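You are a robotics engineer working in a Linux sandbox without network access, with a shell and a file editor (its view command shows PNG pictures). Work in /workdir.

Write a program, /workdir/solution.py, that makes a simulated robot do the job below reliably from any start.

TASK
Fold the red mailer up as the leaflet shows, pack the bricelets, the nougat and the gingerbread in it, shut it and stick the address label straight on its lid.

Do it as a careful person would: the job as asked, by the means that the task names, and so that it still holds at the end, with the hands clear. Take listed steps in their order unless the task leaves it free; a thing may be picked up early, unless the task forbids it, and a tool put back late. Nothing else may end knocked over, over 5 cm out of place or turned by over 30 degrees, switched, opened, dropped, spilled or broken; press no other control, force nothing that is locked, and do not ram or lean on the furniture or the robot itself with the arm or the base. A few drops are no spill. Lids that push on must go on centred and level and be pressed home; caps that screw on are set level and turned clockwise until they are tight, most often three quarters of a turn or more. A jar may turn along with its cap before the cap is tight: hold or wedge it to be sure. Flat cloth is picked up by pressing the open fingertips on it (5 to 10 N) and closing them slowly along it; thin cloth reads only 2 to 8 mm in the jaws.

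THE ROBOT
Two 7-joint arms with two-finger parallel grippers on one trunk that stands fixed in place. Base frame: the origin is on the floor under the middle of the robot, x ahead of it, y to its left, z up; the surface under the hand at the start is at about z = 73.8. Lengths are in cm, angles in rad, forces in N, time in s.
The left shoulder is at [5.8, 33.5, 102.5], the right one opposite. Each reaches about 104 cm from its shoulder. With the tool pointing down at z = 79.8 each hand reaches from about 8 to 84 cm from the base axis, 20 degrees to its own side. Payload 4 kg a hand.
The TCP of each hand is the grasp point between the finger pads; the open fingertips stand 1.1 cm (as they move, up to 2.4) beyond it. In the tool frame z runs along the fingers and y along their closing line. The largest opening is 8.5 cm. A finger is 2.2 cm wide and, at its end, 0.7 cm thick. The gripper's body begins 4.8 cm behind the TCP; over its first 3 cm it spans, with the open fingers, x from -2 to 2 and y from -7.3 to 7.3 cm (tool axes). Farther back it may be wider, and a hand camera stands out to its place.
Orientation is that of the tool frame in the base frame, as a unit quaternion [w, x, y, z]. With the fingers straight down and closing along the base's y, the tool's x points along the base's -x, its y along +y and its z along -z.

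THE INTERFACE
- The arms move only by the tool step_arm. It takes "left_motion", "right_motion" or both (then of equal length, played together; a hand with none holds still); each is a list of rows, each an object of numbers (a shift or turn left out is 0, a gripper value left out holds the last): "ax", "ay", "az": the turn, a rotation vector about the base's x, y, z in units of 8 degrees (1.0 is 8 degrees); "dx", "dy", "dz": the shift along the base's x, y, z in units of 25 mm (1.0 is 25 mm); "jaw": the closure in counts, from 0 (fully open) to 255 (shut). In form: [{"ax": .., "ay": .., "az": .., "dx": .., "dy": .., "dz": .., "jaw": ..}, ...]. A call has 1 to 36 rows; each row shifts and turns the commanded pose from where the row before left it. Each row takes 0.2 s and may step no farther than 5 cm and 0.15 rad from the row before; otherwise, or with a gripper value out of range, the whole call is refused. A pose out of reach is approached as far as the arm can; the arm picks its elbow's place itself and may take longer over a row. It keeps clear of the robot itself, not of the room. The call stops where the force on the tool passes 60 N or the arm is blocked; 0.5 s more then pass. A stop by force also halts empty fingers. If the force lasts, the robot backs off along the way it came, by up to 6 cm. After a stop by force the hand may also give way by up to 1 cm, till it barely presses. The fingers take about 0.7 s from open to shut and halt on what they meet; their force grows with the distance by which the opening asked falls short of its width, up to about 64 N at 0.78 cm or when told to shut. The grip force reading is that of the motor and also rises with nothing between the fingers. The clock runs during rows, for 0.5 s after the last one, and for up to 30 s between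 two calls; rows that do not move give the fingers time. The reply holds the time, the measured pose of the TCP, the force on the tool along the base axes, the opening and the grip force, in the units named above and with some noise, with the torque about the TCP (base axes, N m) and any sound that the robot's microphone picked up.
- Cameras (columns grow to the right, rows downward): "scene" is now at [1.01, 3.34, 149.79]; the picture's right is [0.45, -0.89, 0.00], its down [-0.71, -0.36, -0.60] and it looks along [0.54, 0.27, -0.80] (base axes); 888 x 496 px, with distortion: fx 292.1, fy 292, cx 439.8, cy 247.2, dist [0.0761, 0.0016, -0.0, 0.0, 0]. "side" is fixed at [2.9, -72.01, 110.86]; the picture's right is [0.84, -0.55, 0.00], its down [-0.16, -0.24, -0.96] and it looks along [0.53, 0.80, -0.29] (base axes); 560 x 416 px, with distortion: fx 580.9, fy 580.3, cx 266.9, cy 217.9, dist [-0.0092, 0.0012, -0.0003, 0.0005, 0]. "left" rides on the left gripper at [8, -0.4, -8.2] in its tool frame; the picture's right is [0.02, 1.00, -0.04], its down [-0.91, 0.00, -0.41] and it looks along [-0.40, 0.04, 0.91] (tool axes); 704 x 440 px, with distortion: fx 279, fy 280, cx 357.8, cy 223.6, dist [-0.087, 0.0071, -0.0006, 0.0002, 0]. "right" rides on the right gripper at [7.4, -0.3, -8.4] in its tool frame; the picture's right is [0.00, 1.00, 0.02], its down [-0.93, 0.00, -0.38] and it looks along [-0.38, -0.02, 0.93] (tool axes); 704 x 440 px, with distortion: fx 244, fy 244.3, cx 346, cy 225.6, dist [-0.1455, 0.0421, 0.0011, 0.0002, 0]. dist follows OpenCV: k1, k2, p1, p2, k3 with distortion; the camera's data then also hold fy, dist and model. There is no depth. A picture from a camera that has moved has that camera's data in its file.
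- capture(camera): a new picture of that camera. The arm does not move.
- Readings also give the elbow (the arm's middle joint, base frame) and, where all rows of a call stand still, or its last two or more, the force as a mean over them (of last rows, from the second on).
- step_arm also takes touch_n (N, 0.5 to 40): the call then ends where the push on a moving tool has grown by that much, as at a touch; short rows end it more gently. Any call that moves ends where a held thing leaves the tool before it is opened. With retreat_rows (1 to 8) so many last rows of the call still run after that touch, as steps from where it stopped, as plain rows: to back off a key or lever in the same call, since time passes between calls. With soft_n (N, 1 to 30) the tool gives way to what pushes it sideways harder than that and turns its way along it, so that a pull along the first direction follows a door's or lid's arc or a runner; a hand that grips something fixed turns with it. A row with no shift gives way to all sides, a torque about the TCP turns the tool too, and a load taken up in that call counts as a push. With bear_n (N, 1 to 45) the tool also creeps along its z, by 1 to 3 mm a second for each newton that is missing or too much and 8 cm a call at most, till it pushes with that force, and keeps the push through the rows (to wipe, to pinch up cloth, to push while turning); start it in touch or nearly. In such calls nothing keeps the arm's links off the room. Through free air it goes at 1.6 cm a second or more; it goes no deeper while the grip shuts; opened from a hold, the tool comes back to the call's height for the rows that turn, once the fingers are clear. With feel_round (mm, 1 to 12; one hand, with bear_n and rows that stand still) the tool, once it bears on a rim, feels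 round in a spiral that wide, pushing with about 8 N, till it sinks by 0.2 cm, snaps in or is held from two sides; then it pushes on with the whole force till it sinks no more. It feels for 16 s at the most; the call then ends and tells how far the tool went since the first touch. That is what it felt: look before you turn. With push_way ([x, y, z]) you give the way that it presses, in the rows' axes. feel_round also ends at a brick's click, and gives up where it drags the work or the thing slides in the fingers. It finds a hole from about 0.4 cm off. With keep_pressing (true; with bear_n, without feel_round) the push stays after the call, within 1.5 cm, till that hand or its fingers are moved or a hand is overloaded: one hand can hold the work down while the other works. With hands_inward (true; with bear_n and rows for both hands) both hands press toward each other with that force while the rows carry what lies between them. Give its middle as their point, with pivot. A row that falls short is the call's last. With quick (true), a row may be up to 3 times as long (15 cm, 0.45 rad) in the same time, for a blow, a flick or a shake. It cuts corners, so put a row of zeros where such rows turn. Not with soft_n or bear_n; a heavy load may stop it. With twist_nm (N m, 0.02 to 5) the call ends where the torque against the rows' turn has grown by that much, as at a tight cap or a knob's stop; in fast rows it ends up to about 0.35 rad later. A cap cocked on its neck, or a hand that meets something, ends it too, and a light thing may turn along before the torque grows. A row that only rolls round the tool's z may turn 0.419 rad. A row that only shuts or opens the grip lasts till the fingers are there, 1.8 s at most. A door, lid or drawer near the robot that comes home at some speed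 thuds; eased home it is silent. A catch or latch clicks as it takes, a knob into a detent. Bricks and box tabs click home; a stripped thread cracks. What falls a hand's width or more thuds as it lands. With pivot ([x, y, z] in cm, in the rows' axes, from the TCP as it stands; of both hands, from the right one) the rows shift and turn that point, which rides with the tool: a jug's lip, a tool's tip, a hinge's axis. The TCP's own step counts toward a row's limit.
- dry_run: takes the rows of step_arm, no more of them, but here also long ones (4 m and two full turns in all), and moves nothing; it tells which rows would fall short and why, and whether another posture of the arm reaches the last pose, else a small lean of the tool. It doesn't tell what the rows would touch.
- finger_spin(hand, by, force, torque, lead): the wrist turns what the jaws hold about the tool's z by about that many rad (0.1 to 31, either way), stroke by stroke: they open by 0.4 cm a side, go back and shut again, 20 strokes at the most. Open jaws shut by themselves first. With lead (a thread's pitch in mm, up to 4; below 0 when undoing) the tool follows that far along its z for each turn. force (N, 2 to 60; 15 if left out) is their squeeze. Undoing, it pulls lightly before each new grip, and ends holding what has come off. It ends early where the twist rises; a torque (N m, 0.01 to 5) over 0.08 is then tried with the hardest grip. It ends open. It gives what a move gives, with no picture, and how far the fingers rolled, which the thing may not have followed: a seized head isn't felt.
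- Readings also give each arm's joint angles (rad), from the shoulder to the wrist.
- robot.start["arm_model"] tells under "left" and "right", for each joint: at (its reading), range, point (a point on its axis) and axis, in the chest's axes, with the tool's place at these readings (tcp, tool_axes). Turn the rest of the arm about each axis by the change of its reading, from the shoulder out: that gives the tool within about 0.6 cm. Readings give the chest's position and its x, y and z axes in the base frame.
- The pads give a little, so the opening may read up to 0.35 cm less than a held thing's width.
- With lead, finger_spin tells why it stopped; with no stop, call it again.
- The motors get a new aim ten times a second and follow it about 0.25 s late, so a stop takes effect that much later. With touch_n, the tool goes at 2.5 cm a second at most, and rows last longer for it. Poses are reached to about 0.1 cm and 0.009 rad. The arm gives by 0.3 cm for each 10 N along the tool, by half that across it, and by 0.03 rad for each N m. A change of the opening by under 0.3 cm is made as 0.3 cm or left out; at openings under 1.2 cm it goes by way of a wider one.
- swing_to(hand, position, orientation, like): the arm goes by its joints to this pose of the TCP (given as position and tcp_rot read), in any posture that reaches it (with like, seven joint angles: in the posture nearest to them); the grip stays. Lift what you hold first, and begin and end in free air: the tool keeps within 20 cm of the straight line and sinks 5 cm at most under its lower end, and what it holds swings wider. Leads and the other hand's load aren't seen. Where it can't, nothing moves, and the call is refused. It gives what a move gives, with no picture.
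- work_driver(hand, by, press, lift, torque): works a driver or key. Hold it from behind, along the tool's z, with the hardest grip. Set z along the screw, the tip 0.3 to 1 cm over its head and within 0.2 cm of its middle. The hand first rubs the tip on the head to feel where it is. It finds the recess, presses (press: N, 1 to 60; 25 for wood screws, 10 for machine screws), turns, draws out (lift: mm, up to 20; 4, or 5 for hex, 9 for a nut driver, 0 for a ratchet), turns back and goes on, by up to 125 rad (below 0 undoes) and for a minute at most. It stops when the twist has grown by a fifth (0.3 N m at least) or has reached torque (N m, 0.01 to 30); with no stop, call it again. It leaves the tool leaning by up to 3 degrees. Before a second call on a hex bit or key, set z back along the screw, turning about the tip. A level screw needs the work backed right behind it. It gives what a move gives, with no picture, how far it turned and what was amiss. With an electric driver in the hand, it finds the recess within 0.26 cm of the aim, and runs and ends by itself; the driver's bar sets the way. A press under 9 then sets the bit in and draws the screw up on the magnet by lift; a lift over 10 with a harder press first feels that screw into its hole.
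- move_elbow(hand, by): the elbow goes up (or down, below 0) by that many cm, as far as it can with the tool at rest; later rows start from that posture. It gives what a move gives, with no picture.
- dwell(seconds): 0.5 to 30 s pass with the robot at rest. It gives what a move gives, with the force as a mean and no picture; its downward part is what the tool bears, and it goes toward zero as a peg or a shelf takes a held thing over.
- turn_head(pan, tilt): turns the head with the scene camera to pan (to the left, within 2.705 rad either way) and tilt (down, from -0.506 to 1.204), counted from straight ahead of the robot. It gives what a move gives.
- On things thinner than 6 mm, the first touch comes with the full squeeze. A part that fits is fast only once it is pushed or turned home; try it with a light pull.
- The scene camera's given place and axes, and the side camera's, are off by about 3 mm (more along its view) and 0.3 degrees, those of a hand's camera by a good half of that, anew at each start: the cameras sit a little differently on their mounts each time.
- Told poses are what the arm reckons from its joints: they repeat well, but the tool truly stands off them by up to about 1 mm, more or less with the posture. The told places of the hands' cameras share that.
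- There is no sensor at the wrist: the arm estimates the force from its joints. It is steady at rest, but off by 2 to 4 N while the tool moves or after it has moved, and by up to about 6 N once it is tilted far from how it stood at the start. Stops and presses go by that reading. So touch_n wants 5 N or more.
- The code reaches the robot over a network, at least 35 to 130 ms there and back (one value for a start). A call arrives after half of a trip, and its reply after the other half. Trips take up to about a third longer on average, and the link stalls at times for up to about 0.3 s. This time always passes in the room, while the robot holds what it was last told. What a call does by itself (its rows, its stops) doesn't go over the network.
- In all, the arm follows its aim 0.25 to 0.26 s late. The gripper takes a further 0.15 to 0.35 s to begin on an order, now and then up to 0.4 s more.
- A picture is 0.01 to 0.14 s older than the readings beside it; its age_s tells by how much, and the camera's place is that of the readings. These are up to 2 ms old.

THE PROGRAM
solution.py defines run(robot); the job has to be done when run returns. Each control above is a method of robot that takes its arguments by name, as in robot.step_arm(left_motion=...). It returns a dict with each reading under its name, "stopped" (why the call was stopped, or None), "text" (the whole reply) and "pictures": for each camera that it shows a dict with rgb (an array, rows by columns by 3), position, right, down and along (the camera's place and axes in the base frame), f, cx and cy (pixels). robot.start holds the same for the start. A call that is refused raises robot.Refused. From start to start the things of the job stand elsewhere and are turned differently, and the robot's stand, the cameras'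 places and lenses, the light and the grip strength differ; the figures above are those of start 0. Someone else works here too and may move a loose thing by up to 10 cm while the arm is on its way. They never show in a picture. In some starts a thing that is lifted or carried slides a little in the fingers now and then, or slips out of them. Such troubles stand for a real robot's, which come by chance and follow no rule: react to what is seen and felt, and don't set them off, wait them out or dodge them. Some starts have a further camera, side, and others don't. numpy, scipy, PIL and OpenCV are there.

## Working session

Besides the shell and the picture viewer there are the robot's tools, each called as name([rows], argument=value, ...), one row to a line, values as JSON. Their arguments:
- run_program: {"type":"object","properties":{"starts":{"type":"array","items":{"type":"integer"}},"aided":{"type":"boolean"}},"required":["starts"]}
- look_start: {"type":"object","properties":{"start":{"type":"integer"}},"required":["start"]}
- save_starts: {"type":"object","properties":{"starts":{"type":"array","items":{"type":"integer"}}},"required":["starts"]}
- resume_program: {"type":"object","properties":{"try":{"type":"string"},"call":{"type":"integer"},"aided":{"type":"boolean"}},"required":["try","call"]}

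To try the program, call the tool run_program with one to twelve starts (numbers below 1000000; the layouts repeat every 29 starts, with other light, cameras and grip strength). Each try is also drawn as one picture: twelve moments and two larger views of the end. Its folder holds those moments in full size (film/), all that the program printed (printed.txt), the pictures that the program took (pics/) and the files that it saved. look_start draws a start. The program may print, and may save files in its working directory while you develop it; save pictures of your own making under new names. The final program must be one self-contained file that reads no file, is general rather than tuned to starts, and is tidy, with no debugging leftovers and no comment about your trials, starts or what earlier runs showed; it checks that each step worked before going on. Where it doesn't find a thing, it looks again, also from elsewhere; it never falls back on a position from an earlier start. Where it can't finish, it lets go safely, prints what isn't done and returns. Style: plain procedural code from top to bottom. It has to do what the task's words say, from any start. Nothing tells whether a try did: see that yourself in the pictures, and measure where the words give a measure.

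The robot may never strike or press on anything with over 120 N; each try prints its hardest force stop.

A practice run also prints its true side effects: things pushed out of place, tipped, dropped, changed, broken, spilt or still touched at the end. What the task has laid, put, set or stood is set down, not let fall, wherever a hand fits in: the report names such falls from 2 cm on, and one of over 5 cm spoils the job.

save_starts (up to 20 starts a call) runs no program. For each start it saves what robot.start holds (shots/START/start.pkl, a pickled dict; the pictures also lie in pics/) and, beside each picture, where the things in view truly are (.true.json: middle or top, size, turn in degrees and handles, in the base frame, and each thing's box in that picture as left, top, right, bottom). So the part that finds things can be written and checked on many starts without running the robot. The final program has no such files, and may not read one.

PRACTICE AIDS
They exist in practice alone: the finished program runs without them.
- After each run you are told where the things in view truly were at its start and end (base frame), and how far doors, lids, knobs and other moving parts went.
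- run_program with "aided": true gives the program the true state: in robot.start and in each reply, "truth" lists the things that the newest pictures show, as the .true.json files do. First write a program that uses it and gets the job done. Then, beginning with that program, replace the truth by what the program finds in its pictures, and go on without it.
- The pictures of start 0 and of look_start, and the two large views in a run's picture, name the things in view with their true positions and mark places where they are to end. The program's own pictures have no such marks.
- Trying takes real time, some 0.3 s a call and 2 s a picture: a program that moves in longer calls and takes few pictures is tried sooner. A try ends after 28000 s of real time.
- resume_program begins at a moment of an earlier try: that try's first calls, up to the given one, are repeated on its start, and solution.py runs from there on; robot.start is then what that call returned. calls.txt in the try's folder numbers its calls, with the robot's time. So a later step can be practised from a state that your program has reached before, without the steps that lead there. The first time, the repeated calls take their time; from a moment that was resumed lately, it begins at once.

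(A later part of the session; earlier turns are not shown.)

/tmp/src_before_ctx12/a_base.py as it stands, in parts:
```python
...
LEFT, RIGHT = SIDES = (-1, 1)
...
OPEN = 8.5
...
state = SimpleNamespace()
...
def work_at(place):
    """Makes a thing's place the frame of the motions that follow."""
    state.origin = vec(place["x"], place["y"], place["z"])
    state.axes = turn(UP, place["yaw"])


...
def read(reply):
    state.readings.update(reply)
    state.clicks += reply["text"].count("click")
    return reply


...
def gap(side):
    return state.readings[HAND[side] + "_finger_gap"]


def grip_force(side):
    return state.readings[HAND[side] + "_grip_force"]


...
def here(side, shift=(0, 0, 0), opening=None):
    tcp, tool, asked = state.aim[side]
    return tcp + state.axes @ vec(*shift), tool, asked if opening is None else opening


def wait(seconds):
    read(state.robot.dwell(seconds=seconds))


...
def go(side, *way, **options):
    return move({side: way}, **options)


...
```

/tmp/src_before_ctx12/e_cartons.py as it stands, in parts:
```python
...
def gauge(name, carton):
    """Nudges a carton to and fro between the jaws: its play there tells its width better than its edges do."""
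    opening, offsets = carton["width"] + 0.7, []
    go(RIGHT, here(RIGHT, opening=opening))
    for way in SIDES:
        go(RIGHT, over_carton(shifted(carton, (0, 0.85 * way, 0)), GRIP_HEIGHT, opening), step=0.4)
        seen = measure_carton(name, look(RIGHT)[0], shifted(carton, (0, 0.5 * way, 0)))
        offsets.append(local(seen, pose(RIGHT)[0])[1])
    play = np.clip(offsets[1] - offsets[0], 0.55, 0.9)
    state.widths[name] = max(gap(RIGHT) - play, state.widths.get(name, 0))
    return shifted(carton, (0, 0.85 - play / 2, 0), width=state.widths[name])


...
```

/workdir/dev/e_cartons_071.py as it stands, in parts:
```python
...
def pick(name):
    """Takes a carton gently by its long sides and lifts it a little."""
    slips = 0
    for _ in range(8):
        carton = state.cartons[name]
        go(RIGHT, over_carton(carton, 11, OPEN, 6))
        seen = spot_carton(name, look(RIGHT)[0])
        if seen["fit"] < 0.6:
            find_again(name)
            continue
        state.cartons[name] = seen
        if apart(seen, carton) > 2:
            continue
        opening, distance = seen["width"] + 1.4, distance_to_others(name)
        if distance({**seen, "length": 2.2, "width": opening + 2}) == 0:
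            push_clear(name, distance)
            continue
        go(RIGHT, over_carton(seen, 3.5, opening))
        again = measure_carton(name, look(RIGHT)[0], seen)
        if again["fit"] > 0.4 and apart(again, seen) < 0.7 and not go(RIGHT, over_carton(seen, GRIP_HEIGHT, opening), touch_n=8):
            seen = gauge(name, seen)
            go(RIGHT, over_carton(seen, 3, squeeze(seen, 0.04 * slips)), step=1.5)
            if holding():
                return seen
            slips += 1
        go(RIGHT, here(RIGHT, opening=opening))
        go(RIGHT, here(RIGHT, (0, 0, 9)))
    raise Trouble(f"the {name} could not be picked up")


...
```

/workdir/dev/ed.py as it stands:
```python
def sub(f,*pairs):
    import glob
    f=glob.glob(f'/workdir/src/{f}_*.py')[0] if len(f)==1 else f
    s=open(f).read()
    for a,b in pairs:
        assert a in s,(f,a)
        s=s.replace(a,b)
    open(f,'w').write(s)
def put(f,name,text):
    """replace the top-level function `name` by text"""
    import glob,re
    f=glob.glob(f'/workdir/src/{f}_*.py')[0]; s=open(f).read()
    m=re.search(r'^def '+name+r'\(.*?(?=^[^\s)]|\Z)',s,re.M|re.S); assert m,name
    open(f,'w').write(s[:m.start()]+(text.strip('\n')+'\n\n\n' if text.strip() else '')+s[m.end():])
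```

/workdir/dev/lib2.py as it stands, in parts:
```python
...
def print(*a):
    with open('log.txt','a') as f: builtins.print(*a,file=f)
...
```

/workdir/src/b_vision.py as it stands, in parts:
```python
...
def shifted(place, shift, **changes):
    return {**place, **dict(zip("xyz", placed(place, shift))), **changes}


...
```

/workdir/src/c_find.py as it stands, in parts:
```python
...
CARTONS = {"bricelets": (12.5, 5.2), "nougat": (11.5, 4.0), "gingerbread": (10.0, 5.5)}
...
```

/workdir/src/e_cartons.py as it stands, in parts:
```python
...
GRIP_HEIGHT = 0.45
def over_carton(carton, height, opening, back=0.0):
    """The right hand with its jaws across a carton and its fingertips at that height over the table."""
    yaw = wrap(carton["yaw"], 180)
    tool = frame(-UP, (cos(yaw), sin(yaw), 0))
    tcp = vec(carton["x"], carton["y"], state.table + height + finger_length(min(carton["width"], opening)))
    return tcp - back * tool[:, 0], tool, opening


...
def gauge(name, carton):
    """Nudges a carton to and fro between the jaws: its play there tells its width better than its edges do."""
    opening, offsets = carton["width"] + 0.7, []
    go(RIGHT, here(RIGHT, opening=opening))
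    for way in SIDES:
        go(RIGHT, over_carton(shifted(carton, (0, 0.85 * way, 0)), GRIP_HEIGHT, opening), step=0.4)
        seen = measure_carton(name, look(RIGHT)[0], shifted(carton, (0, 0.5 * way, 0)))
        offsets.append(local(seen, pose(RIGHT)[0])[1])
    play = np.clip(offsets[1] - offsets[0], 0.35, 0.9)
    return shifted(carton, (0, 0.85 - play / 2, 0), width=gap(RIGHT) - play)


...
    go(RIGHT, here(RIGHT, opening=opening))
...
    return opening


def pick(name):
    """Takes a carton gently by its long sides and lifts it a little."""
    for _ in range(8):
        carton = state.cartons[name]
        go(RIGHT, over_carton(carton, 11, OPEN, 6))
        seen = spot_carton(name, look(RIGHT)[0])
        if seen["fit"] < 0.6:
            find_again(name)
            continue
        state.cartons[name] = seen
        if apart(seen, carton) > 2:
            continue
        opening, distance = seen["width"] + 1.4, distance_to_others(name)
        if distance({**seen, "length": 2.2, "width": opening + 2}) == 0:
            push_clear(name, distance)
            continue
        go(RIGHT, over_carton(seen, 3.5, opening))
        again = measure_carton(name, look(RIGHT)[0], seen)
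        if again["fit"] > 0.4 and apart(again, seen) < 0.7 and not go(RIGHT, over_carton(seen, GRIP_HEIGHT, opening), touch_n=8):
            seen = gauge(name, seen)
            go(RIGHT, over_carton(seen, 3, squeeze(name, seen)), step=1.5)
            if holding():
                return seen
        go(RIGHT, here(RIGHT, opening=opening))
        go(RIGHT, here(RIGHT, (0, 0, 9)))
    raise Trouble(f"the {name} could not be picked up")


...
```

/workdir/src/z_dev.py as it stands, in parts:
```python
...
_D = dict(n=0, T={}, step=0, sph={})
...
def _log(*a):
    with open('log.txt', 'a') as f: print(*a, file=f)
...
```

View /workdir/v/g.png

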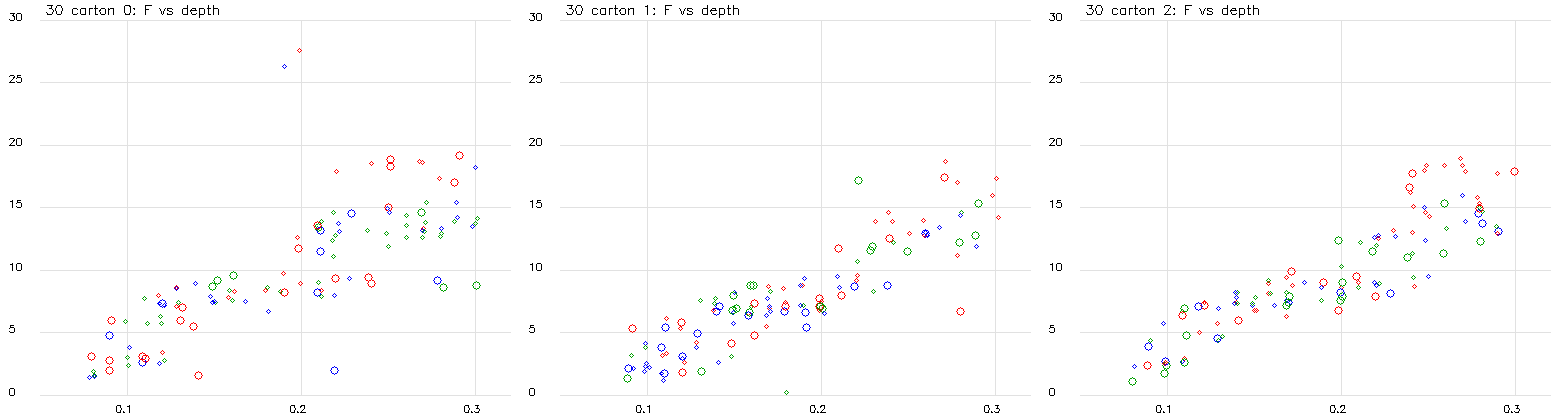

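```bash
cd /workdir && cp src/x_exp.py dev/x_exp074.py && cp src/e_cartons.py dev/e_cartons_071.py
cat > /tmp/e.py <<'E'
exec(open('/workdir/dev/ed.py').read())
put('e','squeeze','''def squeeze(name, carton):
    """Shuts the jaws on a soft carton in one short, firm step: on one that they barely meet they may drive on."""
    opening = min(carton["width"] - 0.42, state.held_at.get(name, OPEN) - 0.15)
    go(RIGHT, over_carton(carton, GRIP_HEIGHT, carton["width"] + 0.28))
    go(RIGHT, here(RIGHT, opening=opening))
    state.held_at[name] = gap(RIGHT)
    return opening
''')
sub('e',('''    state.widths[name] = max(gap(RIGHT) - play, state.widths.get(name, 0))
    return shifted(carton, (0, 0.85 - play / 2, 0), width=state.widths[name])''','''    return shifted(carton, (0, 0.85 - play / 2, 0), width=gap(RIGHT) - play)'''),
('squeeze(seen, 0.04 * slips)','squeeze(name, seen)'),('    slips = 0\n',''),('            slips += 1\n',''))
E
cat dev/ed.py; python3 /tmp/e.py; grep -n "widths" src/*.py; sed -i 's/state\.widths/state.held_at/' src/y_run.py; grep -n "held_at\|widths" src/*.py
cat > src/x_exp.py <<'E'
def make_room():
    work_at(state.box)
    def now(): return f"{gap(RIGHT):.2f}/{grip_force(RIGHT):.0f}"
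    def cracked():
        return 'crack' in state.readings['text']
    for name in CARTONS:
        try: s = pick(name)
        except Trouble: continue
        W = _D['T'][name]['size'][1]
        _log('FIRST', name, f"{s['width']:.2f}", W, now())
        go(RIGHT, over_carton(s, 0.45, state.aim[RIGHT][2]))
        for k in range(30):
            go(RIGHT, here(RIGHT, opening=s['width'] + 0.28)); c = cracked()
            a = squeeze(name, s); c |= cracked(); b = now()
            wait(3); c |= cracked()
            _log('EXP', name[0], k, f"{a:.2f}", b, now(), 'C' * c)
            if c: break
        go(RIGHT, here(RIGHT, opening=W + 1.2)); go(RIGHT, here(RIGHT, (0, 0, 9)))
def holding(): return True
E
dev/mk 1
```

```text
def sub(f,*pairs):
    import glob
    f=glob.glob(f'/workdir/src/{f}_*.py')[0] if len(f)==1 else f
    s=open(f).read()
    for a,b in pairs:
        assert a in s,(f,a)
        s=s.replace(a,b)
    open(f,'w').write(s)
def put(f,name,text):
    """replace the top-level function `name` by text"""
    import glob,re
    f=glob.glob(f'/workdir/src/{f}_*.py')[0]; s=open(f).read()
    m=re.search(r'^def '+name+r'\(.*?(?=^[^\s)]|\Z)',s,re.M|re.S); assert m,name
    open(f,'w').write(s[:m.start()]+(text.strip('\n')+'\n\n\n' if text.strip() else '')+s[m.end():])
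src/y_run.py:15:    state.robot, state.readings, state.mounts, state.aim, state.widths = robot, dict(robot.start), {}, {}, {}
src/e_cartons.py:60:    opening = min(carton["width"] - 0.42, state.held_at.get(name, OPEN) - 0.15)
src/e_cartons.py:63:    state.held_at[name] = gap(RIGHT)
src/y_run.py:15:    state.robot, state.readings, state.mounts, state.aim, state.held_at = robot, dict(robot.start), {}, {}, {}
```

run_program(starts=[0,16,117,123,118,116,46], aided=true)

```text
start 0: the program ran to its end; ended at 566 s after 341 calls; force stops 0; side effects: gp wafers broken; gp nougat broken; gp ginger broken; picture: runs/075_start0/film.png
truly, at the start (base frame, cm): red mailer middle [41.3, 10.6, 73.9], turned -86.0 degrees; bricelets middle [34.7, -22.1, 74.6], turned -73.0 degrees; red mailer inside top [41.7, 10.7, 74.0], turned -86.0 degrees; nougat middle [46.8, -25.9, 74.6], turned 56.0 degrees; gingerbread middle [57.8, -21.2, 74.6], turned 56.0 degrees; address label middle [48.0, 40.5, 81.3], turned -64.0 degrees; red mailer left back ear middle [49.8, 22.9, 73.9], turned to 0.0 degrees (shut 90.0, open 0.0); red mailer left outer wall middle [40.4, 23.6, 73.9], turned to -0.0 degrees (shut 90.0, open 0.0); red mailer left wall top middle [40.2, 27.4, 73.9], turned to 0.0 degrees (shut 90.0, open 0.0); red mailer left lid wing middle [59.4, 23.1, 73.9], turned to 0.0 degrees (shut 90.0, open 0.0); red mailer left inner wall middle [40.0, 31.1, 73.9], turned to 0.0 degrees (shut 90.0, open 0.0); label feeder middle [51.4, 42.2, 77.5], turned -64.0 degrees; red mailer back wall middle [50.7, 11.2, 73.9], turned to -0.0 degrees (shut 90.0, open 0.0); red mailer right inner wall middle [42.6, -9.9, 73.9], turned to 0.0 degrees (shut 90.0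, open 0.0); red mailer lid middle [60.0, 11.8, 73.9], turned to 0.0 degrees (shut 90.0, open 0.0); red mailer right wall top middle [42.4, -6.1, 73.9], turned to 0.0 degrees (shut 90.0, open 0.0)
truly, at the end (base frame, cm): red mailer middle [41.3, 10.6, 73.9], turned -86.0 degrees; bricelets middle [34.1, -22.2, 74.6], turned -73.0 degrees; red mailer inside top [41.7, 10.7, 74.0], turned -86.0 degrees; nougat middle [46.4, -25.5, 74.6], turned 56.0 degrees; gingerbread middle [60.9, -25.5, 74.6], turned 58.0 degrees; address label middle [48.0, 40.5, 81.3], turned -64.0 degrees; label feeder middle [51.4, 42.2, 77.5], turned -64.0 degrees; red mailer right inner wall middle [42.6, -9.9, 73.9], turned to -0.0 degrees (shut 90.0, open 0.0); red mailer left back ear middle [49.8, 22.9, 73.9], turned to 0.0 degrees (shut 90.0, open 0.0); red mailer right lid wing middle [60.8, 0.6, 73.9], turned to 0.0 degrees (shut 90.0, open 0.0); red mailer left inner wall middle [40.0, 31.1, 73.9], turned to -0.0 degrees (shut 90.0, open 0.0); red mailer left wall top middle [40.2, 27.4, 73.9], turned to -0.0 degrees (shut 90.0, open 0.0); red mailer right wall top middle [42.4, -6.1, 73.9], turned to -0.0 degrees (shut 90.0, open 0.0); red mailer right back ear middle [51.3, -0.5, 73.9], turned to 0.0 degrees (shut 90.0, open 0.0); red mailer left lid wing middle [59.4, 23.1, 73.9], turned to 0.0 degrees (shut 90.0, open 0.0); red mailer left outer wall middle [40.5, 23.6, 73.9], turned to -0.0 degrees (shut 90.0, open 0.0)
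truly, parts that move: red mailer left back ear turns from 90 (shut) to 0 (open) degrees: 0 at the start, 0 to 0 on the way, 0 at the end; red mailer left outer wall turns from 90 (shut) to 0 (open) degrees: -0 at the start, -0 to -0 on the way, -0 at the end; red mailer left wall top turns from 90 (shut) to 0 (open) degrees: 0 at the start, 0 to 0 on the way, -0 at the end; red mailer left lid wing turns from 90 (shut) to 0 (open) degrees: 0 at the start, 0 to 0 on the way, 0 at the end; red mailer left inner wall turns from 90 (shut) to 0 (open) degrees: 0 at the start, 0 to 0 on the way, -0 at the end; red mailer back wall turns from 90 (shut) to 0 (open) degrees: -0 at the start, -0 to -0 on the way, -0 at the end; red mailer right inner wall turns from 90 (shut) to 0 (open) degrees: 0 at the start, 0 to 0 on the way, -0 at the end; red mailer lid turns from 90 (shut) to 0 (open) degrees: 0 at the start, 0 to 0 on the way, 0 at the end
The mailer is folded, packed, shut and labelled.

start 16: the program ran to its end; ended at 455 s after 277 calls; force stops 0; side effects: gp wafers broken; gp nougat broken; gp ginger broken; picture: runs/075_start16/film.png
truly, at the start (base frame, cm): red mailer middle [46.7, 7.6, 73.2], turned -76.0 degrees; bricelets middle [46.1, -25.6, 73.9], turned -32.0 degrees; red mailer inside top [47.1, 7.7, 73.3], turned -76.0 degrees; nougat middle [57.0, -32.5, 73.8], turned 102.0 degrees; gingerbread middle [67.1, -28.4, 73.9], turned 165.0 degrees; address label middle [47.2, 43.8, 80.6], turned -97.0 degrees; red mailer right inner wall middle [51.6, -12.4, 73.2], turned to 0.0 degrees (shut 90.0, open 0.0); red mailer right wall top middle [50.7, -8.7, 73.2], turned to 0.0 degrees (shut 90.0, open 0.0); red mailer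 left outer wall middle [43.6, 20.1, 73.2], turned to -0.0 degrees (shut 90.0, open 0.0); red mailer left front ear middle [34.9, 16.7, 73.2], turned to -0.0 degrees (shut 90.0, open 0.0); red mailer front wall middle [37.5, 5.3, 73.2], turned to 0.0 degrees (shut 90.0, open 0.0); red mailer left wall top middle [42.7, 23.9, 73.2], turned to 0.0 degrees (shut 90.0, open 0.0); red mailer right outer wall middle [49.8, -5.0, 73.2], turned to -0.0 degrees (shut 90.0, open 0.0); red mailer left back ear middle [52.9, 21.1, 73.2], turned to 0.0 degrees (shut 90.0, open 0.0); red mailer back wall middle [55.9, 9.8, 73.2], turned to -0.0 degrees (shut 90.0, open 0.0); red mailer right front ear middle [40.4, -6.0, 73.2], turned to -0.0 degrees (shut 90.0, open 0.0)
truly, at the end (base frame, cm): red mailer middle [46.7, 7.6, 73.2], turned -76.0 degrees; bricelets middle [45.8, -26.2, 73.9], turned -31.0 degrees; red mailer inside top [47.1, 7.7, 73.3], turned -76.0 degrees; nougat middle [56.5, -32.8, 73.8], turned 102.0 degrees; gingerbread middle [66.9, -28.9, 73.9], turned 165.0 degrees; address label middle [47.2, 43.8, 80.6], turned -97.0 degrees; red mailer right inner wall middle [51.6, -12.4, 73.2], turned to 0.0 degrees (shut 90.0, open 0.0); label feeder middle [50.9, 43.4, 76.8], turned -97.0 degrees; red mailer right wall top middle [50.7, -8.7, 73.2], turned to 0.0 degrees (shut 90.0, open 0.0); red mailer left inner wall middle [41.8, 27.5, 73.2], turned to -0.0 degrees (shut 90.0, open 0.0); red mailer left back ear middle [52.9, 21.1, 73.2], turned to 0.0 degrees (shut 90.0, open 0.0); red mailer left wall top middle [42.7, 23.9, 73.2], turned to -0.0 degrees (shut 90.0, open 0.0); red mailer left outer wall middle [43.6, 20.1, 73.2], turned to 0.0 degrees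 (shut 90.0, open 0.0); red mailer right back ear middle [58.5, -1.6, 73.2], turned to 0.0 degrees (shut 90.0, open 0.0); red mailer left lid wing middle [62.3, 23.0, 73.2], turned to 0.0 degrees (shut 90.0, open 0.0); red mailer right outer wall middle [49.8, -5.0, 73.2], turned to -0.0 degrees (shut 90.0, open 0.0)
truly, parts that move: red mailer right inner wall turns from 90 (shut) to 0 (open) degrees: 0 at the start, 0 to 0 on the way, 0 at the end; red mailer right wall top turns from 90 (shut) to 0 (open) degrees: 0 at the start, 0 to 0 on the way, 0 at the end; red mailer left outer wall turns from 90 (shut) to 0 (open) degrees: -0 at the start, -0 to -0 on the way, 0 at the end; red mailer left front ear turns from 90 (shut) to 0 (open) degrees: -0 at the start, -0 to -0 on the way, 0 at the end; red mailer front wall turns from 90 (shut) to 0 (open) degrees: 0 at the start, 0 to 0 on the way, 0 at the end; red mailer left wall top turns from 90 (shut) to 0 (open) degrees: 0 at the start, 0 to 0 on the way, -0 at the end; red mailer right outer wall turns from 90 (shut) to 0 (open) degrees: -0 at the start, -0 to -0 on the way, -0 at the end; red mailer left back ear turns from 90 (shut) to 0 (open) degrees: 0 at the start, 0 to 0 on the way, 0 at the end
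The mailer is folded, packed, shut and labelled.

start 117: the program ran to its end; ended at 364 s after 233 calls; force stops 0; side effects: gp wafers broken; gp nougat broken; picture: runs/075_start117/film.png
truly, at the start (base frame, cm): red mailer middle [50.9, 1.7, 74.2], turned -77.0 degrees; bricelets middle [46.6, -37.8, 75.0], turned 49.0 degrees; red mailer inside top [51.3, 1.8, 74.3], turned -77.0 degrees; nougat middle [56.7, -30.3, 74.9], turned 131.0 degrees; gingerbread middle [70.6, -25.8, 74.9], turned 1.0 degrees; address label middle [56.0, 34.0, 81.6], turned -114.0 degrees; red mailer left outer wall middle [47.9, 14.3, 74.2], turned to -0.0 degrees (shut 90.0, open 0.0); red mailer left front ear middle [39.1, 11.0, 74.2], turned to -0.0 degrees (shut 90.0, open 0.0); red mailer right inner wall middle [55.6, -18.3, 74.2], turned to 0.0 degrees (shut 90.0, open 0.0); red mailer left wall top middle [47.0, 18.0, 74.2], turned to 0.0 degrees (shut 90.0, open 0.0); red mailer right wall top middle [54.7, -14.6, 74.2], turned to 0.0 degrees (shut 90.0, open 0.0); red mailer front wall middle [41.7, -0.5, 74.2], turned to 0.0 degrees (shut 90.0, open 0.0); red mailer left inner wall middle [46.2, 21.7, 74.2], turned to 0.0 degrees (shut 90.0, open 0.0); red mailer right front ear middle [44.5, -11.8, 74.2], turned to -0.0 degrees (shut 90.0, open 0.0); red mailer left back ear middle [57.2, 15.2, 74.2], turned to 0.0 degrees (shut 90.0, open 0.0); red mailer right outer wall middle [53.8, -10.9, 74.2], turned to -0.0 degrees (shut 90.0, open 0.0)
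truly, at the end (base frame, cm): red mailer middle [51.0, 1.6, 74.2], turned -77.0 degrees; bricelets middle [46.3, -37.5, 75.0], turned 49.0 degrees; red mailer inside top [51.4, 1.7, 74.3], turned -77.0 degrees; nougat middle [56.4, -30.5, 74.9], turned 130.0 degrees; gingerbread middle [70.4, -25.3, 74.9], turned 0.0 degrees; address label middle [56.0, 34.0, 81.6], turned -114.0 degrees; red mailer right inner wall middle [55.7, -18.4, 74.2], turned to 0.0 degrees (shut 90.0, open 0.0); red mailer right wall top middle [54.8, -14.7, 74.2], turned to 0.0 degrees (shut 90.0, open 0.0); red mailer right back ear middle [62.7, -7.6, 74.2], turned to 0.0 degrees (shut 90.0, open 0.0); red mailer right lid wing middle [71.9, -5.0, 74.2], turned to 0.0 degrees (shut 90.0, open 0.0); label feeder middle [59.4, 32.5, 77.9], turned -114.0 degrees; red mailer right outer wall middle [54.0, -11.0, 74.2], turned to -0.0 degrees (shut 90.0, open 0.0); red mailer left inner wall middle [46.3, 21.6, 74.2], turned to -0.0 degrees (shut 90.0, open 0.0); red mailer left wall top middle [47.1, 18.0, 74.2], turned to -0.0 degrees (shut 90.0, open 0.0); red mailer left outer wall middle [48.0, 14.2, 74.2], turned to 0.0 degrees (shut 90.0, open 0.0); red mailer left back ear middle [57.3, 15.2, 74.2], turned to 0.0 degrees (shut 90.0, open 0.0)
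truly, parts that move: red mailer left outer wall turns from 90 (shut) to 0 (open) degrees: -0 at the start, -0 to -0 on the way, 0 at the end; red mailer left front ear turns from 90 (shut) to 0 (open) degrees: -0 at the start, -0 to -0 on the way, 0 at the end; red mailer right inner wall turns from 90 (shut) to 0 (open) degrees: 0 at the start, 0 to 0 on the way, 0 at the end; red mailer left wall top turns from 90 (shut) to 0 (open) degrees: 0 at the start, 0 to 0 on the way, -0 at the end; red mailer right wall top turns from 90 (shut) to 0 (open) degrees: 0 at the start, 0 to 0 on the way, 0 at the end; red mailer front wall turns from 90 (shut) to 0 (open) degrees: 0 at the start, 0 to 0 on the way, 0 at the end; red mailer left inner wall turns from 90 (shut) to 0 (open) degrees: 0 at the start, 0 to 0 on the way, -0 at the end; red mailer right front ear turns from 90 (shut) to 0 (open) degrees: -0 at the start, -0 to -0 on the way, 0 at the end
The mailer is folded, packed, shut and labelled.

start 123: the program ran to its end; ended at 543 s after 325 calls; force stops 0; side effects: gp wafers broken; gp nougat broken; picture: runs/075_start123/film.png
truly, at the start (base frame, cm): red mailer middle [53.3, 5.5, 73.1], turned -114.0 degrees; bricelets middle [50.4, -33.8, 73.9], turned 142.0 degrees; red mailer inside top [53.7, 5.4, 73.2], turned -114.0 degrees; nougat middle [60.8, -28.5, 73.8], turned -87.0 degrees; gingerbread middle [70.1, -24.7, 73.8], turned -76.0 degrees; address label middle [61.4, 40.5, 80.5], turned -92.0 degrees; red mailer left front ear middle [49.6, 20.0, 73.1], turned to -0.0 degrees (shut 90.0, open 0.0); red mailer left outer wall middle [58.6, 17.4, 73.1], turned to -0.0 degrees (shut 90.0, open 0.0); red mailer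 left wall top middle [60.1, 20.9, 73.1], turned to 0.0 degrees (shut 90.0, open 0.0); red mailer left inner wall middle [61.7, 24.3, 73.1], turned to 0.0 degrees (shut 90.0, open 0.0); red mailer front wall middle [44.7, 9.4, 73.1], turned to 0.0 degrees (shut 90.0, open 0.0); red mailer left back ear middle [66.5, 12.4, 73.1], turned to 0.0 degrees (shut 90.0, open 0.0); red mailer right inner wall middle [44.9, -13.2, 73.1], turned to 0.0 degrees (shut 90.0, open 0.0); label feeder middle [65.2, 40.3, 76.8], turned -92.0 degrees; red mailer right wall top middle [46.5, -9.8, 73.1], turned to 0.0 degrees (shut 90.0, open 0.0); red mailer back wall middle [61.9, 1.7, 73.1], turned to -0.0 degrees (shut 90.0, open 0.0)
truly, at the end (base frame, cm): red mailer middle [53.4, 5.5, 73.1], turned -114.0 degrees; bricelets middle [50.1, -34.2, 73.9], turned 142.0 degrees; red mailer inside top [53.7, 5.3, 73.2], turned -114.0 degrees; nougat middle [60.3, -28.4, 73.8], turned -86.0 degrees; gingerbread middle [69.6, -24.9, 73.8], turned -75.0 degrees; address label middle [61.4, 40.5, 80.5], turned -92.0 degrees; red mailer right lid wing middle [66.0, -12.4, 73.1], turned to 0.0 degrees (shut 90.0, open 0.0); red mailer right back ear middle [57.1, -9.0, 73.1], turned to 0.0 degrees (shut 90.0, open 0.0); red mailer tuck flap middle [78.8, -5.8, 73.1], turned to 0.0 degrees (shut 90.0, open 0.0); red mailer lid middle [70.5, -2.2, 73.1], turned to 0.0 degrees (shut 90.0, open 0.0); red mailer right inner wall middle [45.0, -13.3, 73.1], turned to -0.0 degrees (shut 90.0, open 0.0); red mailer right wall top middle [46.5, -9.8, 73.1], turned to -0.0 degrees (shut 90.0, open 0.0); red mailer back wall middle [62.0, 1.6, 73.1], turned to -0.0 degrees (shut 90.0, open 0.0);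 red mailer left front ear middle [49.7, 20.0, 73.1], turned to 0.0 degrees (shut 90.0, open 0.0); label feeder middle [65.2, 40.3, 76.8], turned -92.0 degrees; red mailer right outer wall middle [48.1, -6.3, 73.1], turned to 0.0 degrees (shut 90.0, open 0.0)
truly, parts that move: red mailer left front ear turns from 90 (shut) to 0 (open) degrees: -0 at the start, -0 to -0 on the way, 0 at the end; red mailer left outer wall turns from 90 (shut) to 0 (open) degrees: -0 at the start, -0 to -0 on the way, -0 at the end; red mailer left wall top turns from 90 (shut) to 0 (open) degrees: 0 at the start, 0 to 0 on the way, -0 at the end; red mailer left inner wall turns from 90 (shut) to 0 (open) degrees: 0 at the start, 0 to 0 on the way, -0 at the end; red mailer front wall turns from 90 (shut) to 0 (open) degrees: 0 at the start, 0 to 0 on the way, 0 at the end; red mailer left back ear turns from 90 (shut) to 0 (open) degrees: 0 at the start, 0 to 0 on the way, 0 at the end; red mailer right inner wall turns from 90 (shut) to 0 (open) degrees: 0 at the start, 0 to 0 on the way, -0 at the end; red mailer right wall top turns from 90 (shut) to 0 (open) degrees: 0 at the start, 0 to 0 on the way, -0 at the end
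The mailer is folded, packed, shut and labelled.

start 118: the program ran to its end; ended at 511 s after 329 calls; force stops 0; side effects: gp wafers broken; gp nougat broken; picture: runs/075_start118/film.png
truly, at the start (base frame, cm): red mailer middle [49.1, -9.3, 75.0], turned -109.0 degrees; bricelets middle [42.6, -31.4, 76.0], turned 1.0 degrees; red mailer inside top [49.5, -9.4, 75.1], turned -109.0 degrees; nougat middle [59.8, -35.7, 75.7], turned 103.0 degrees; gingerbread middle [70.1, -37.6, 75.7], turned -128.0 degrees; address label middle [47.0, 33.5, 82.4], turned -98.0 degrees; red mailer right inner wall middle [42.4, -28.8, 75.0], turned to -0.1 degrees (shut 90.0, open 0.0); red mailer right wall top middle [43.7, -25.2, 75.0], turned to -0.1 degrees (shut 90.0, open 0.0); red mailer left front ear middle [44.1, 4.8, 75.0], turned to -0.0 degrees (shut 90.0, open 0.0); red mailer right outer wall middle [44.9, -21.6, 75.0], turned to 0.1 degrees (shut 90.0, open 0.0); red mailer front wall middle [40.2, -6.3, 75.0], turned to 0.0 degrees (shut 90.0, open 0.0); red mailer right back ear middle [54.1, -23.4, 75.0], turned to 0.0 degrees (shut 90.0, open 0.0); red mailer right front ear middle [36.5, -17.4, 75.0], turned to 0.0 degrees (shut 90.0, open 0.0); red mailer left outer wall middle [53.3, 2.9, 75.0], turned to 0.0 degrees (shut 90.0, open 0.0); red mailer left wall top middle [54.5, 6.6, 75.0], turned to -0.0 degrees (shut 90.0, open 0.0); red mailer right lid wing middle [63.3, -26.0, 75.0], turned to 0.0 degrees (shut 90.0, open 0.0)
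truly, at the end (base frame, cm): red mailer middle [49.3, -8.7, 75.0], turned -109.0 degrees; bricelets middle [42.7, -30.9, 76.0], turned 1.0 degrees; red mailer inside top [49.7, -8.8, 75.1], turned -109.0 degrees; nougat middle [59.4, -35.9, 75.7], turned 103.0 degrees; gingerbread middle [69.7, -37.3, 75.7], turned -128.0 degrees; address label middle [47.0, 33.5, 82.4], turned -98.0 degrees; red mailer right lid wing middle [63.6, -25.4, 75.0], turned to 0.0 degrees (shut 90.0, open 0.0); label feeder middle [50.7, 33.0, 78.7], turned -98.0 degrees; red mailer tuck flap middle [75.7, -17.6, 75.0], turned to -0.0 degrees (shut 90.0, open 0.0); red mailer right back ear middle [54.4, -22.7, 75.0], turned to 0.0 degrees (shut 90.0, open 0.0); red mailer lid middle [67.1, -14.7, 75.0], turned to 0.0 degrees (shut 90.0, open 0.0); red mailer back wall middle [58.3, -11.7, 75.0], turned to -0.0 degrees (shut 90.0, open 0.0); red mailer right inner wall middle [42.7, -28.1, 75.0], turned to 0.0 degrees (shut 90.0, open 0.0); red mailer right wall top middle [43.9, -24.5, 75.0], turned to -0.0 degrees (shut 90.0, open 0.0); red mailer right outer wall middle [45.2, -20.9, 75.0], turned to 0.0 degrees (shut 90.0, open 0.0); red mailer left inner wall middle [55.9, 10.8, 75.0], turned to -0.0 degrees (shut 90.0, open 0.0)
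truly, parts that move: red mailer right inner wall turns from 90 (shut) to 0 (open) degrees: -0.1 at the start, -0.1 to 0 on the way, 0 at the end; red mailer right wall top turns from 90 (shut) to 0 (open) degrees: -0.1 at the start, -0.1 to -0 on the way, -0 at the end; red mailer left front ear turns from 90 (shut) to 0 (open) degrees: -0 at the start, -0 to -0 on the way, 0 at the end; red mailer right outer wall turns from 90 (shut) to 0 (open) degrees: 0.1 at the start, 0 to 0.1 on the way, 0 at the end; red mailer front wall turns from 90 (shut) to 0 (open) degrees: 0 at the start, 0 to 0.1 on the way, 0.1 at the end; red mailer right back ear turns from 90 (shut) to 0 (open) degrees: 0 at the start, 0 to 0 on the way, 0 at the end; red mailer right front ear turns from 90 (shut) to 0 (open) degrees: 0 at the start, 0 to 0 on the way, 0 at the end; red mailer left outer wall turns from 90 (shut) to 0 (open) degrees: 0 at the start, 0 to 0 on the way, 0 at the end
The mailer is folded, packed, shut and labelled.

start 116: the program ran to its end; ended at 700 s after 437 calls; force stops 0; side effects: none; picture: runs/075_start116/film.png
truly, at the start (base frame, cm): red mailer middle [41.3, 10.6, 73.9], turned -86.0 degrees; bricelets middle [34.7, -22.1, 74.6], turned -73.0 degrees; red mailer inside top [41.7, 10.7, 74.0], turned -86.0 degrees; nougat middle [46.8, -25.9, 74.6], turned 56.0 degrees; gingerbread middle [57.8, -21.2, 74.6], turned 56.0 degrees; address label middle [48.0, 40.5, 81.3], turned -64.0 degrees; red mailer right inner wall middle [42.6, -9.9, 73.9], turned to 0.0 degrees (shut 90.0, open 0.0); red mailer right wall top middle [42.4, -6.1, 73.9], turned to 0.0 degrees (shut 90.0, open 0.0); red mailer left outer wall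 middle [40.4, 23.6, 73.9], turned to -0.0 degrees (shut 90.0, open 0.0); red mailer right outer wall middle [42.1, -2.3, 73.9], turned to -0.0 degrees (shut 90.0, open 0.0); red mailer left wall top middle [40.2, 27.4, 73.9], turned to 0.0 degrees (shut 90.0, open 0.0); red mailer right back ear middle [51.3, -0.5, 73.9], turned to 0.0 degrees (shut 90.0, open 0.0); red mailer left back ear middle [49.8, 22.9, 73.9], turned to 0.0 degrees (shut 90.0, open 0.0); red mailer left front ear middle [31.3, 21.7, 73.9], turned to -0.0 degrees (shut 90.0, open 0.0); red mailer left inner wall middle [40.0, 31.1, 73.9], turned to 0.0 degrees (shut 90.0, open 0.0); red mailer back wall middle [50.7, 11.2, 73.9], turned to -0.0 degrees (shut 90.0, open 0.0)
truly, at the end (base frame, cm): red mailer middle [41.3, 10.6, 73.9], turned -86.0 degrees; bricelets middle [34.2, -22.2, 74.6], turned -74.0 degrees; red mailer inside top [41.7, 10.6, 74.0], turned -86.0 degrees; nougat middle [46.4, -25.7, 74.6], turned 56.0 degrees; gingerbread middle [57.5, -20.9, 74.6], turned 57.0 degrees; address label middle [48.0, 40.5, 81.3], turned -64.0 degrees; red mailer right inner wall middle [42.6, -9.9, 73.9], turned to -0.0 degrees (shut 90.0, open 0.0); red mailer right wall top middle [42.4, -6.2, 73.9], turned to -0.0 degrees (shut 90.0, open 0.0); red mailer right back ear middle [51.3, -0.5, 73.9], turned to 0.0 degrees (shut 90.0, open 0.0); red mailer right lid wing middle [60.9, 0.6, 73.9], turned to 0.0 degrees (shut 90.0, open 0.0); label feeder middle [51.4, 42.2, 77.5], turned -64.0 degrees; red mailer right outer wall middle [42.2, -2.3, 73.9], turned to 0.0 degrees (shut 90.0, open 0.0); red mailer left back ear middle [49.8, 22.9, 73.9], turned to 0.0 degrees (shut 90.0,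 open 0.0); red mailer left inner wall middle [40.0, 31.1, 73.9], turned to -0.0 degrees (shut 90.0, open 0.0); red mailer left wall top middle [40.2, 27.3, 73.9], turned to -0.0 degrees (shut 90.0, open 0.0); red mailer left outer wall middle [40.5, 23.5, 73.9], turned to 0.0 degrees (shut 90.0, open 0.0)
truly, parts that move: red mailer right inner wall turns from 90 (shut) to 0 (open) degrees: 0 at the start, 0 to 0 on the way, -0 at the end; red mailer right wall top turns from 90 (shut) to 0 (open) degrees: 0 at the start, 0 to 0 on the way, -0 at the end; red mailer left outer wall turns from 90 (shut) to 0 (open) degrees: -0 at the start, -0 to -0 on the way, 0 at the end; red mailer right outer wall turns from 90 (shut) to 0 (open) degrees: -0 at the start, -0 to -0 on the way, 0 at the end; red mailer left wall top turns from 90 (shut) to 0 (open) degrees: 0 at the start, 0 to 0 on the way, -0 at the end; red mailer right back ear turns from 90 (shut) to 0 (open) degrees: 0 at the start, 0 to 0 on the way, 0 at the end; red mailer left back ear turns from 90 (shut) to 0 (open) degrees: 0 at the start, 0 to 0 on the way, 0 at the end; red mailer left front ear turns from 90 (shut) to 0 (open) degrees: -0 at the start, -0 to -0 on the way, 0 at the end
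The mailer is folded, packed, shut and labelled.

start 46: the program ran to its end; ended at 705 s after 437 calls; force stops 0; side effects: none; picture: runs/075_start46/film.png
truly, at the start (base frame, cm): red mailer middle [40.7, 2.6, 75.0], turned -105.0 degrees; bricelets middle [39.1, -36.7, 75.7], turned -114.0 degrees; red mailer inside top [41.1, 2.5, 75.1], turned -105.0 degrees; nougat middle [48.1, -38.5, 75.7], turned -103.0 degrees; gingerbread middle [58.3, -36.9, 75.6], turned -155.0 degrees; address label middle [51.2, 36.4, 82.4], turned -98.0 degrees; red mailer left back ear middle [52.6, 11.5, 75.0], turned to 0.0 degrees (shut 90.0, open 0.0); red mailer back wall middle [49.8, 0.2, 75.0], turned to -0.0 degrees (shut 90.0, open 0.0); red mailer left lid wing middle [61.8, 8.7, 75.0], turned to 0.0 degrees (shut 90.0, open 0.0); red mailer lid middle [58.8, -2.2, 75.0], turned to 0.0 degrees (shut 90.0, open 0.0); red mailer left outer wall middle [43.9, 15.1, 75.0], turned to -0.0 degrees (shut 90.0, open 0.0); red mailer left wall top middle [44.9, 18.8, 75.0], turned to 0.0 degrees (shut 90.0, open 0.0); red mailer tuck flap middle [67.6, -4.5, 75.0], turned to -0.0 degrees (shut 90.0, open 0.0); red mailer left inner wall middle [45.9, 22.5, 75.0], turned to 0.0 degrees (shut 90.0, open 0.0); red mailer right back ear middle [46.7, -11.1, 75.0], turned to 0.0 degrees (shut 90.0, open 0.0); red mailer right lid wing middle [56.1, -13.1, 75.0], turned to 0.0 degrees (shut 90.0, open 0.0)
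truly, at the end (base frame, cm): red mailer middle [40.8, 2.5, 75.0], turned -105.0 degrees; bricelets middle [38.6, -36.3, 75.7], turned -114.0 degrees; red mailer inside top [41.1, 2.4, 75.1], turned -105.0 degrees; nougat middle [47.5, -38.2, 75.7], turned -103.0 degrees; gingerbread middle [58.1, -36.4, 75.6], turned -155.0 degrees; address label middle [51.2, 36.4, 82.4], turned -98.0 degrees; label feeder middle [54.9, 35.8, 78.6], turned -98.0 degrees; red mailer right lid wing middle [56.2, -13.1, 75.0], turned to 0.0 degrees (shut 90.0, open 0.0); red mailer left inner wall middle [46.0, 22.4, 75.0], turned to -0.0 degrees (shut 90.0, open 0.0); red mailer left wall top middle [45.0, 18.7, 75.0], turned to 0.0 degrees (shut 90.0, open 0.0); red mailer right back ear middle [46.8, -11.2, 75.0], turned to 0.0 degrees (shut 90.0, open 0.0); red mailer left outer wall middle [44.0, 15.0, 75.0], turned to 0.0 degrees (shut 90.0, open 0.0); red mailer right inner wall middle [35.6, -17.4, 75.0], turned to -0.0 degrees (shut 90.0, open 0.0); red mailer left back ear middle [52.7, 11.5, 75.0], turned to 0.0 degrees (shut 90.0, open 0.0); red mailer left front ear middle [34.7, 16.2, 75.0], turned to 0.0 degrees (shut 90.0, open 0.0); red mailer right wall top middle [36.5, -13.7, 75.0], turned to -0.0 degrees (shut 90.0, open 0.0)
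truly, parts that move: red mailer left back ear turns from 90 (shut) to 0 (open) degrees: 0 at the start, 0 to 0 on the way, 0 at the end; red mailer back wall turns from 90 (shut) to 0 (open) degrees: -0 at the start, -0 to -0 on the way, -0 at the end; red mailer left lid wing turns from 90 (shut) to 0 (open) degrees: 0 at the start, 0 to 0 on the way, 0 at the end; red mailer lid turns from 90 (shut) to 0 (open) degrees: 0 at the start, 0 to 0 on the way, 0 at the end; red mailer left outer wall turns from 90 (shut) to 0 (open) degrees: -0 at the start, -0 to -0 on the way, 0 at the end; red mailer left wall top turns from 90 (shut) to 0 (open) degrees: 0 at the start, 0 to 0 on the way, 0 at the end; red mailer tuck flap turns from 90 (shut) to 0 (open) degrees: -0 at the start, -0 to -0 on the way, 0 at the end; red mailer left inner wall turns from 90 (shut) to 0 (open) degrees: 0 at the start, 0 to 0 on the way, -0 at the end
The mailer is folded, packed, shut and labelled.
```

```bash
cd /workdir && cat > dev/regrips <<'E'
#!/usr/bin/env python3
import glob,sys
for f in sorted(glob.glob(f'/workdir/runs/{sys.argv[1]}_*/log.txt')):
    L=open(f).read().split('\n')
    for i,l in enumerate(L):
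        if l.startswith('FIRST'):
            p=l.split(); W=float(p[3]); E=[x.split() for x in L if x.startswith('EXP '+p[1][0])]
            q=lambda s:f"{round(100*(W-float(s.split('/')[0])))}/{s.split('/')[1]}"
            t=[f"{round(100*(W-float(e[3])))}>{q(e[5])}" for e in E]
            print(f.split('start')[1][:-8],p[1][0],f"{round(100*(W-float(p[2])+.42))}>{q(p[4])}",*(t if len(t)<7 else t[:3]+['..']+t[-3:]),f"n={len(E)}",'C' if E and E[-1][-1]=='C' else '')
E
chmod +x dev/regrips; dev/regrips 075
```

```text
0 b 35>32/0 54>52/0 67>65/0 80>84/0 .. 211>192/6 207>192/7 207>196/6 n=30 
0 n 40>27/5 40>27/5 42>27/5 42>33/5 48>49/0 n=4 C
0 g 36>36/1 51>45/0 90>84/0 99>95/0 .. 198>183/6 198>183/7 198>183/6 n=30 
116 b 39>23/10 39>20/9 39>20/8 39>15/8 .. 39>20/8 39>20/8 39>20/8 n=30 
116 n 39>24/8 39>24/7 39>24/8 39>24/8 .. 44>29/7 44>24/8 39>29/8 n=30 
116 g 38>15/13 38>15/10 38>15/13 38>15/10 .. 38>20/8 38>23/8 38>23/8 n=30 
117 b 41>27/5 42>32/5 47>32/5 47>37/6 .. 55>40/6 55>43/6 58>43/5 n=8 C
117 n 38>33/5 48>44/0 n=1 C
117 g 42>24/6 42>24/7 42>24/6 42>24/6 .. 42>27/7 42>27/7 42>27/6 n=30 
118 b 41>44/9 59>44/8 59>44/9 59>44/8 .. 59>44/8 59>44/8 59>44/8 n=30 
118 n 44>34/8 49>45/10 60>45/9 60>62/0 n=3 C
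118 g 46>32/11 47>44/12 59>47/14 62>44/10 .. 59>44/8 59>44/8 59>44/8 n=30 
123 b 44>49/0 55>55/0 70>67/0 82>76/0 .. 283>268/8 283>268/4 283>268/8 n=30 
123 n 41>21/5 41>30/5 45>42/2 n=2 C
123 g 37>15/6 37>21/6 37>24/6 39>24/5 .. 51>36/4 51>36/3 51>36/4 n=30 
16 b 35>37/0 52>55/0 70>64/0 79>76/0 .. 220>205/8 220>205/7 220>205/8 n=30 
16 n 43>32/5 47>35/6 50>35/6 50>41/6 56>59/0 n=4 C
16 g 42>32/6 47>32/6 47>35/7 50>35/7 .. 59>44/7 59>47/7 62>47/7 n=16 C
46 b 39>12/26 39>12/26 39>12/26 39>12/25 .. 39>12/26 39>12/25 39>12/25 n=30 
46 n 48>17/27 48>17/31 48>17/26 48>17/33 .. 48>17/26 48>17/26 48>17/31 n=30 
46 g 45>13/27 45>16/29 45>16/33 45>16/33 .. 45>16/32 45>16/33 45>16/33 n=30 
```

```bash
cd /workdir && for s in 0 16 123 118 117; do echo == $s; grep -E "squeeze:|crack|pick:91[0-9]|FIRST" runs/075_start$s/log.txt | sed -E 's/\|.*//' | head -6 | tr '\n' ' ' | cut -c1-420; echo; n=$(grep -m2 squeeze: runs/075_start$s/log.txt | tail -1 | sed -E 's/#([0-9]+).*/\1/'); sed -n "$((n-1)),$((n+1))p" runs/075_start$s/calls.txt | tr '\n' ' '; echo; done; grep -B4 -A5 "FIRST g" runs/075_start0/log.txt | sed -E 's/\|.*//' | cut -c1-100
```

```text
== 0
#36 squeeze:877 R(32.3 -9.2 0.5) g5.60/0.1 F(2 1 1)  #37 squeeze:878 R(32.3 -9.2 0.4) g4.81/15.6 F(2 1 1)  !TEXT heard: crack FIRST bricelets 5.27 5.2 4.88/0 #41 squeeze:877 R(32.4 -9.1 0.5) g5.56/0.0 F(0 -1 2)  #42 squeeze:878 R(32.4 -9.2 0.4) g4.68/0.0 F(0 -1 2)  

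36 57.4 s step_arm 37 58.4 s step_arm 38 59.4 s step_arm 
== 16
#36 squeeze:877 R(32.4 -8.9 0.5) g5.52/0.0 F(-1 0 0)  #37 squeeze:878 R(32.3 -8.9 0.4) g4.83/0.1 F(-0 -0 0)  !TEXT heard: crack FIRST bricelets 5.27 5.2 4.83/0 #41 squeeze:877 R(32.4 -8.9 0.5) g5.55/0.0 F(-1 0 2)  #42 squeeze:878 R(32.4 -8.9 0.3) g4.65/0.1 F(-0 0 2)  

36 58.5 s step_arm 37 60.5 s step_arm 38 61.6 s step_arm 
== 123
#36 squeeze:877 R(37.7 13.0 0.6) g5.52/0.0 F(-1 -1 -1)  #37 squeeze:878 R(37.7 13.0 0.5) g4.80/12.1 F(-1 -2 2)  !TEXT heard: crack FIRST bricelets 5.18 5.2 4.71/0 #41 squeeze:877 R(37.7 13.0 0.5) g5.43/0.0 F(-1 -0 1)  #42 squeeze:878 R(37.7 13.0 0.4) g4.65/0.1 F(-1 -0 1)  

36 56.9 s step_arm 37 58.1 s step_arm 38 59.2 s step_arm 
== 118
#36 squeeze:877 R(22.6 0.8 0.5) g5.49/0.1 F(2 3 -1)  #37 squeeze:878 R(22.6 0.8 0.5) g4.76/9.7 F(2 2 0)  !TEXT heard: crack FIRST bricelets 5.21 5.2 4.76/9 #41 squeeze:877 R(22.6 0.7 0.5) g5.49/0.0 F(-1 1 2)  #42 squeeze:878 R(22.6 0.7 0.3) g4.76/8.9 F(-1 1 2)  

36 55.7 s step_arm 37 56.6 s step_arm 38 57.6 s step_arm 
== 117
#36 squeeze:877 R(37.0 -13.6 0.5) g5.47/0.0 F(0 1 1)  #37 squeeze:878 R(37.0 -13.6 0.5) g4.93/5.3 F(0 1 2)  FIRST bricelets 5.21 5.2 4.93/5 #41 squeeze:877 R(37.1 -13.6 0.5) g5.47/0.1 F(1 0 1)  #42 squeeze:878 R(37.1 -13.6 0.4) g4.88/5.2 F(1 -0 1)  #45 squeeze:877 R(37.0 -13.6 0.5) g5.57/0.0 F(2 1 2)  

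36 53.9 s step_arm 37 54.9 s step_arm 38 55.9 s step_arm 
#213 squeeze:878 R(37.5 17.2 0.4) g4.84/1.5 F(-0 2 0) 
!STOP stopped in row 1 (right hand): the held thing left the tool; the commanded pose is now the mea
!TEXT heard: crack
#214 pick:903 R(37.4 17.3 3.0) g4.84/0.9 F(1 0 -0) 
FIRST gingerbread 5.26 5.2 4.84/1
#215 make_room:1602 R(37.4 17.2 0.5) g4.84/1.1 F(0 1 1) 
#216 make_room:1604 R(37.4 17.2 0.6) g5.53/0.1 F(0 1 2) 
#217 squeeze:877 R(37.4 17.3 0.5) g5.53/0.0 F(-0 -0 1) 
#218 squeeze:878 R(37.4 17.2 0.3) g4.45/27.9 F(1 -1 1) 
#219 make_room:1606 L(-18.7 10.0 30.9) g8.51/0.1 F(-1 1 -0) R(37.4 17.2 0.3) g4.75/0.1 F(1 -1 1) 
```

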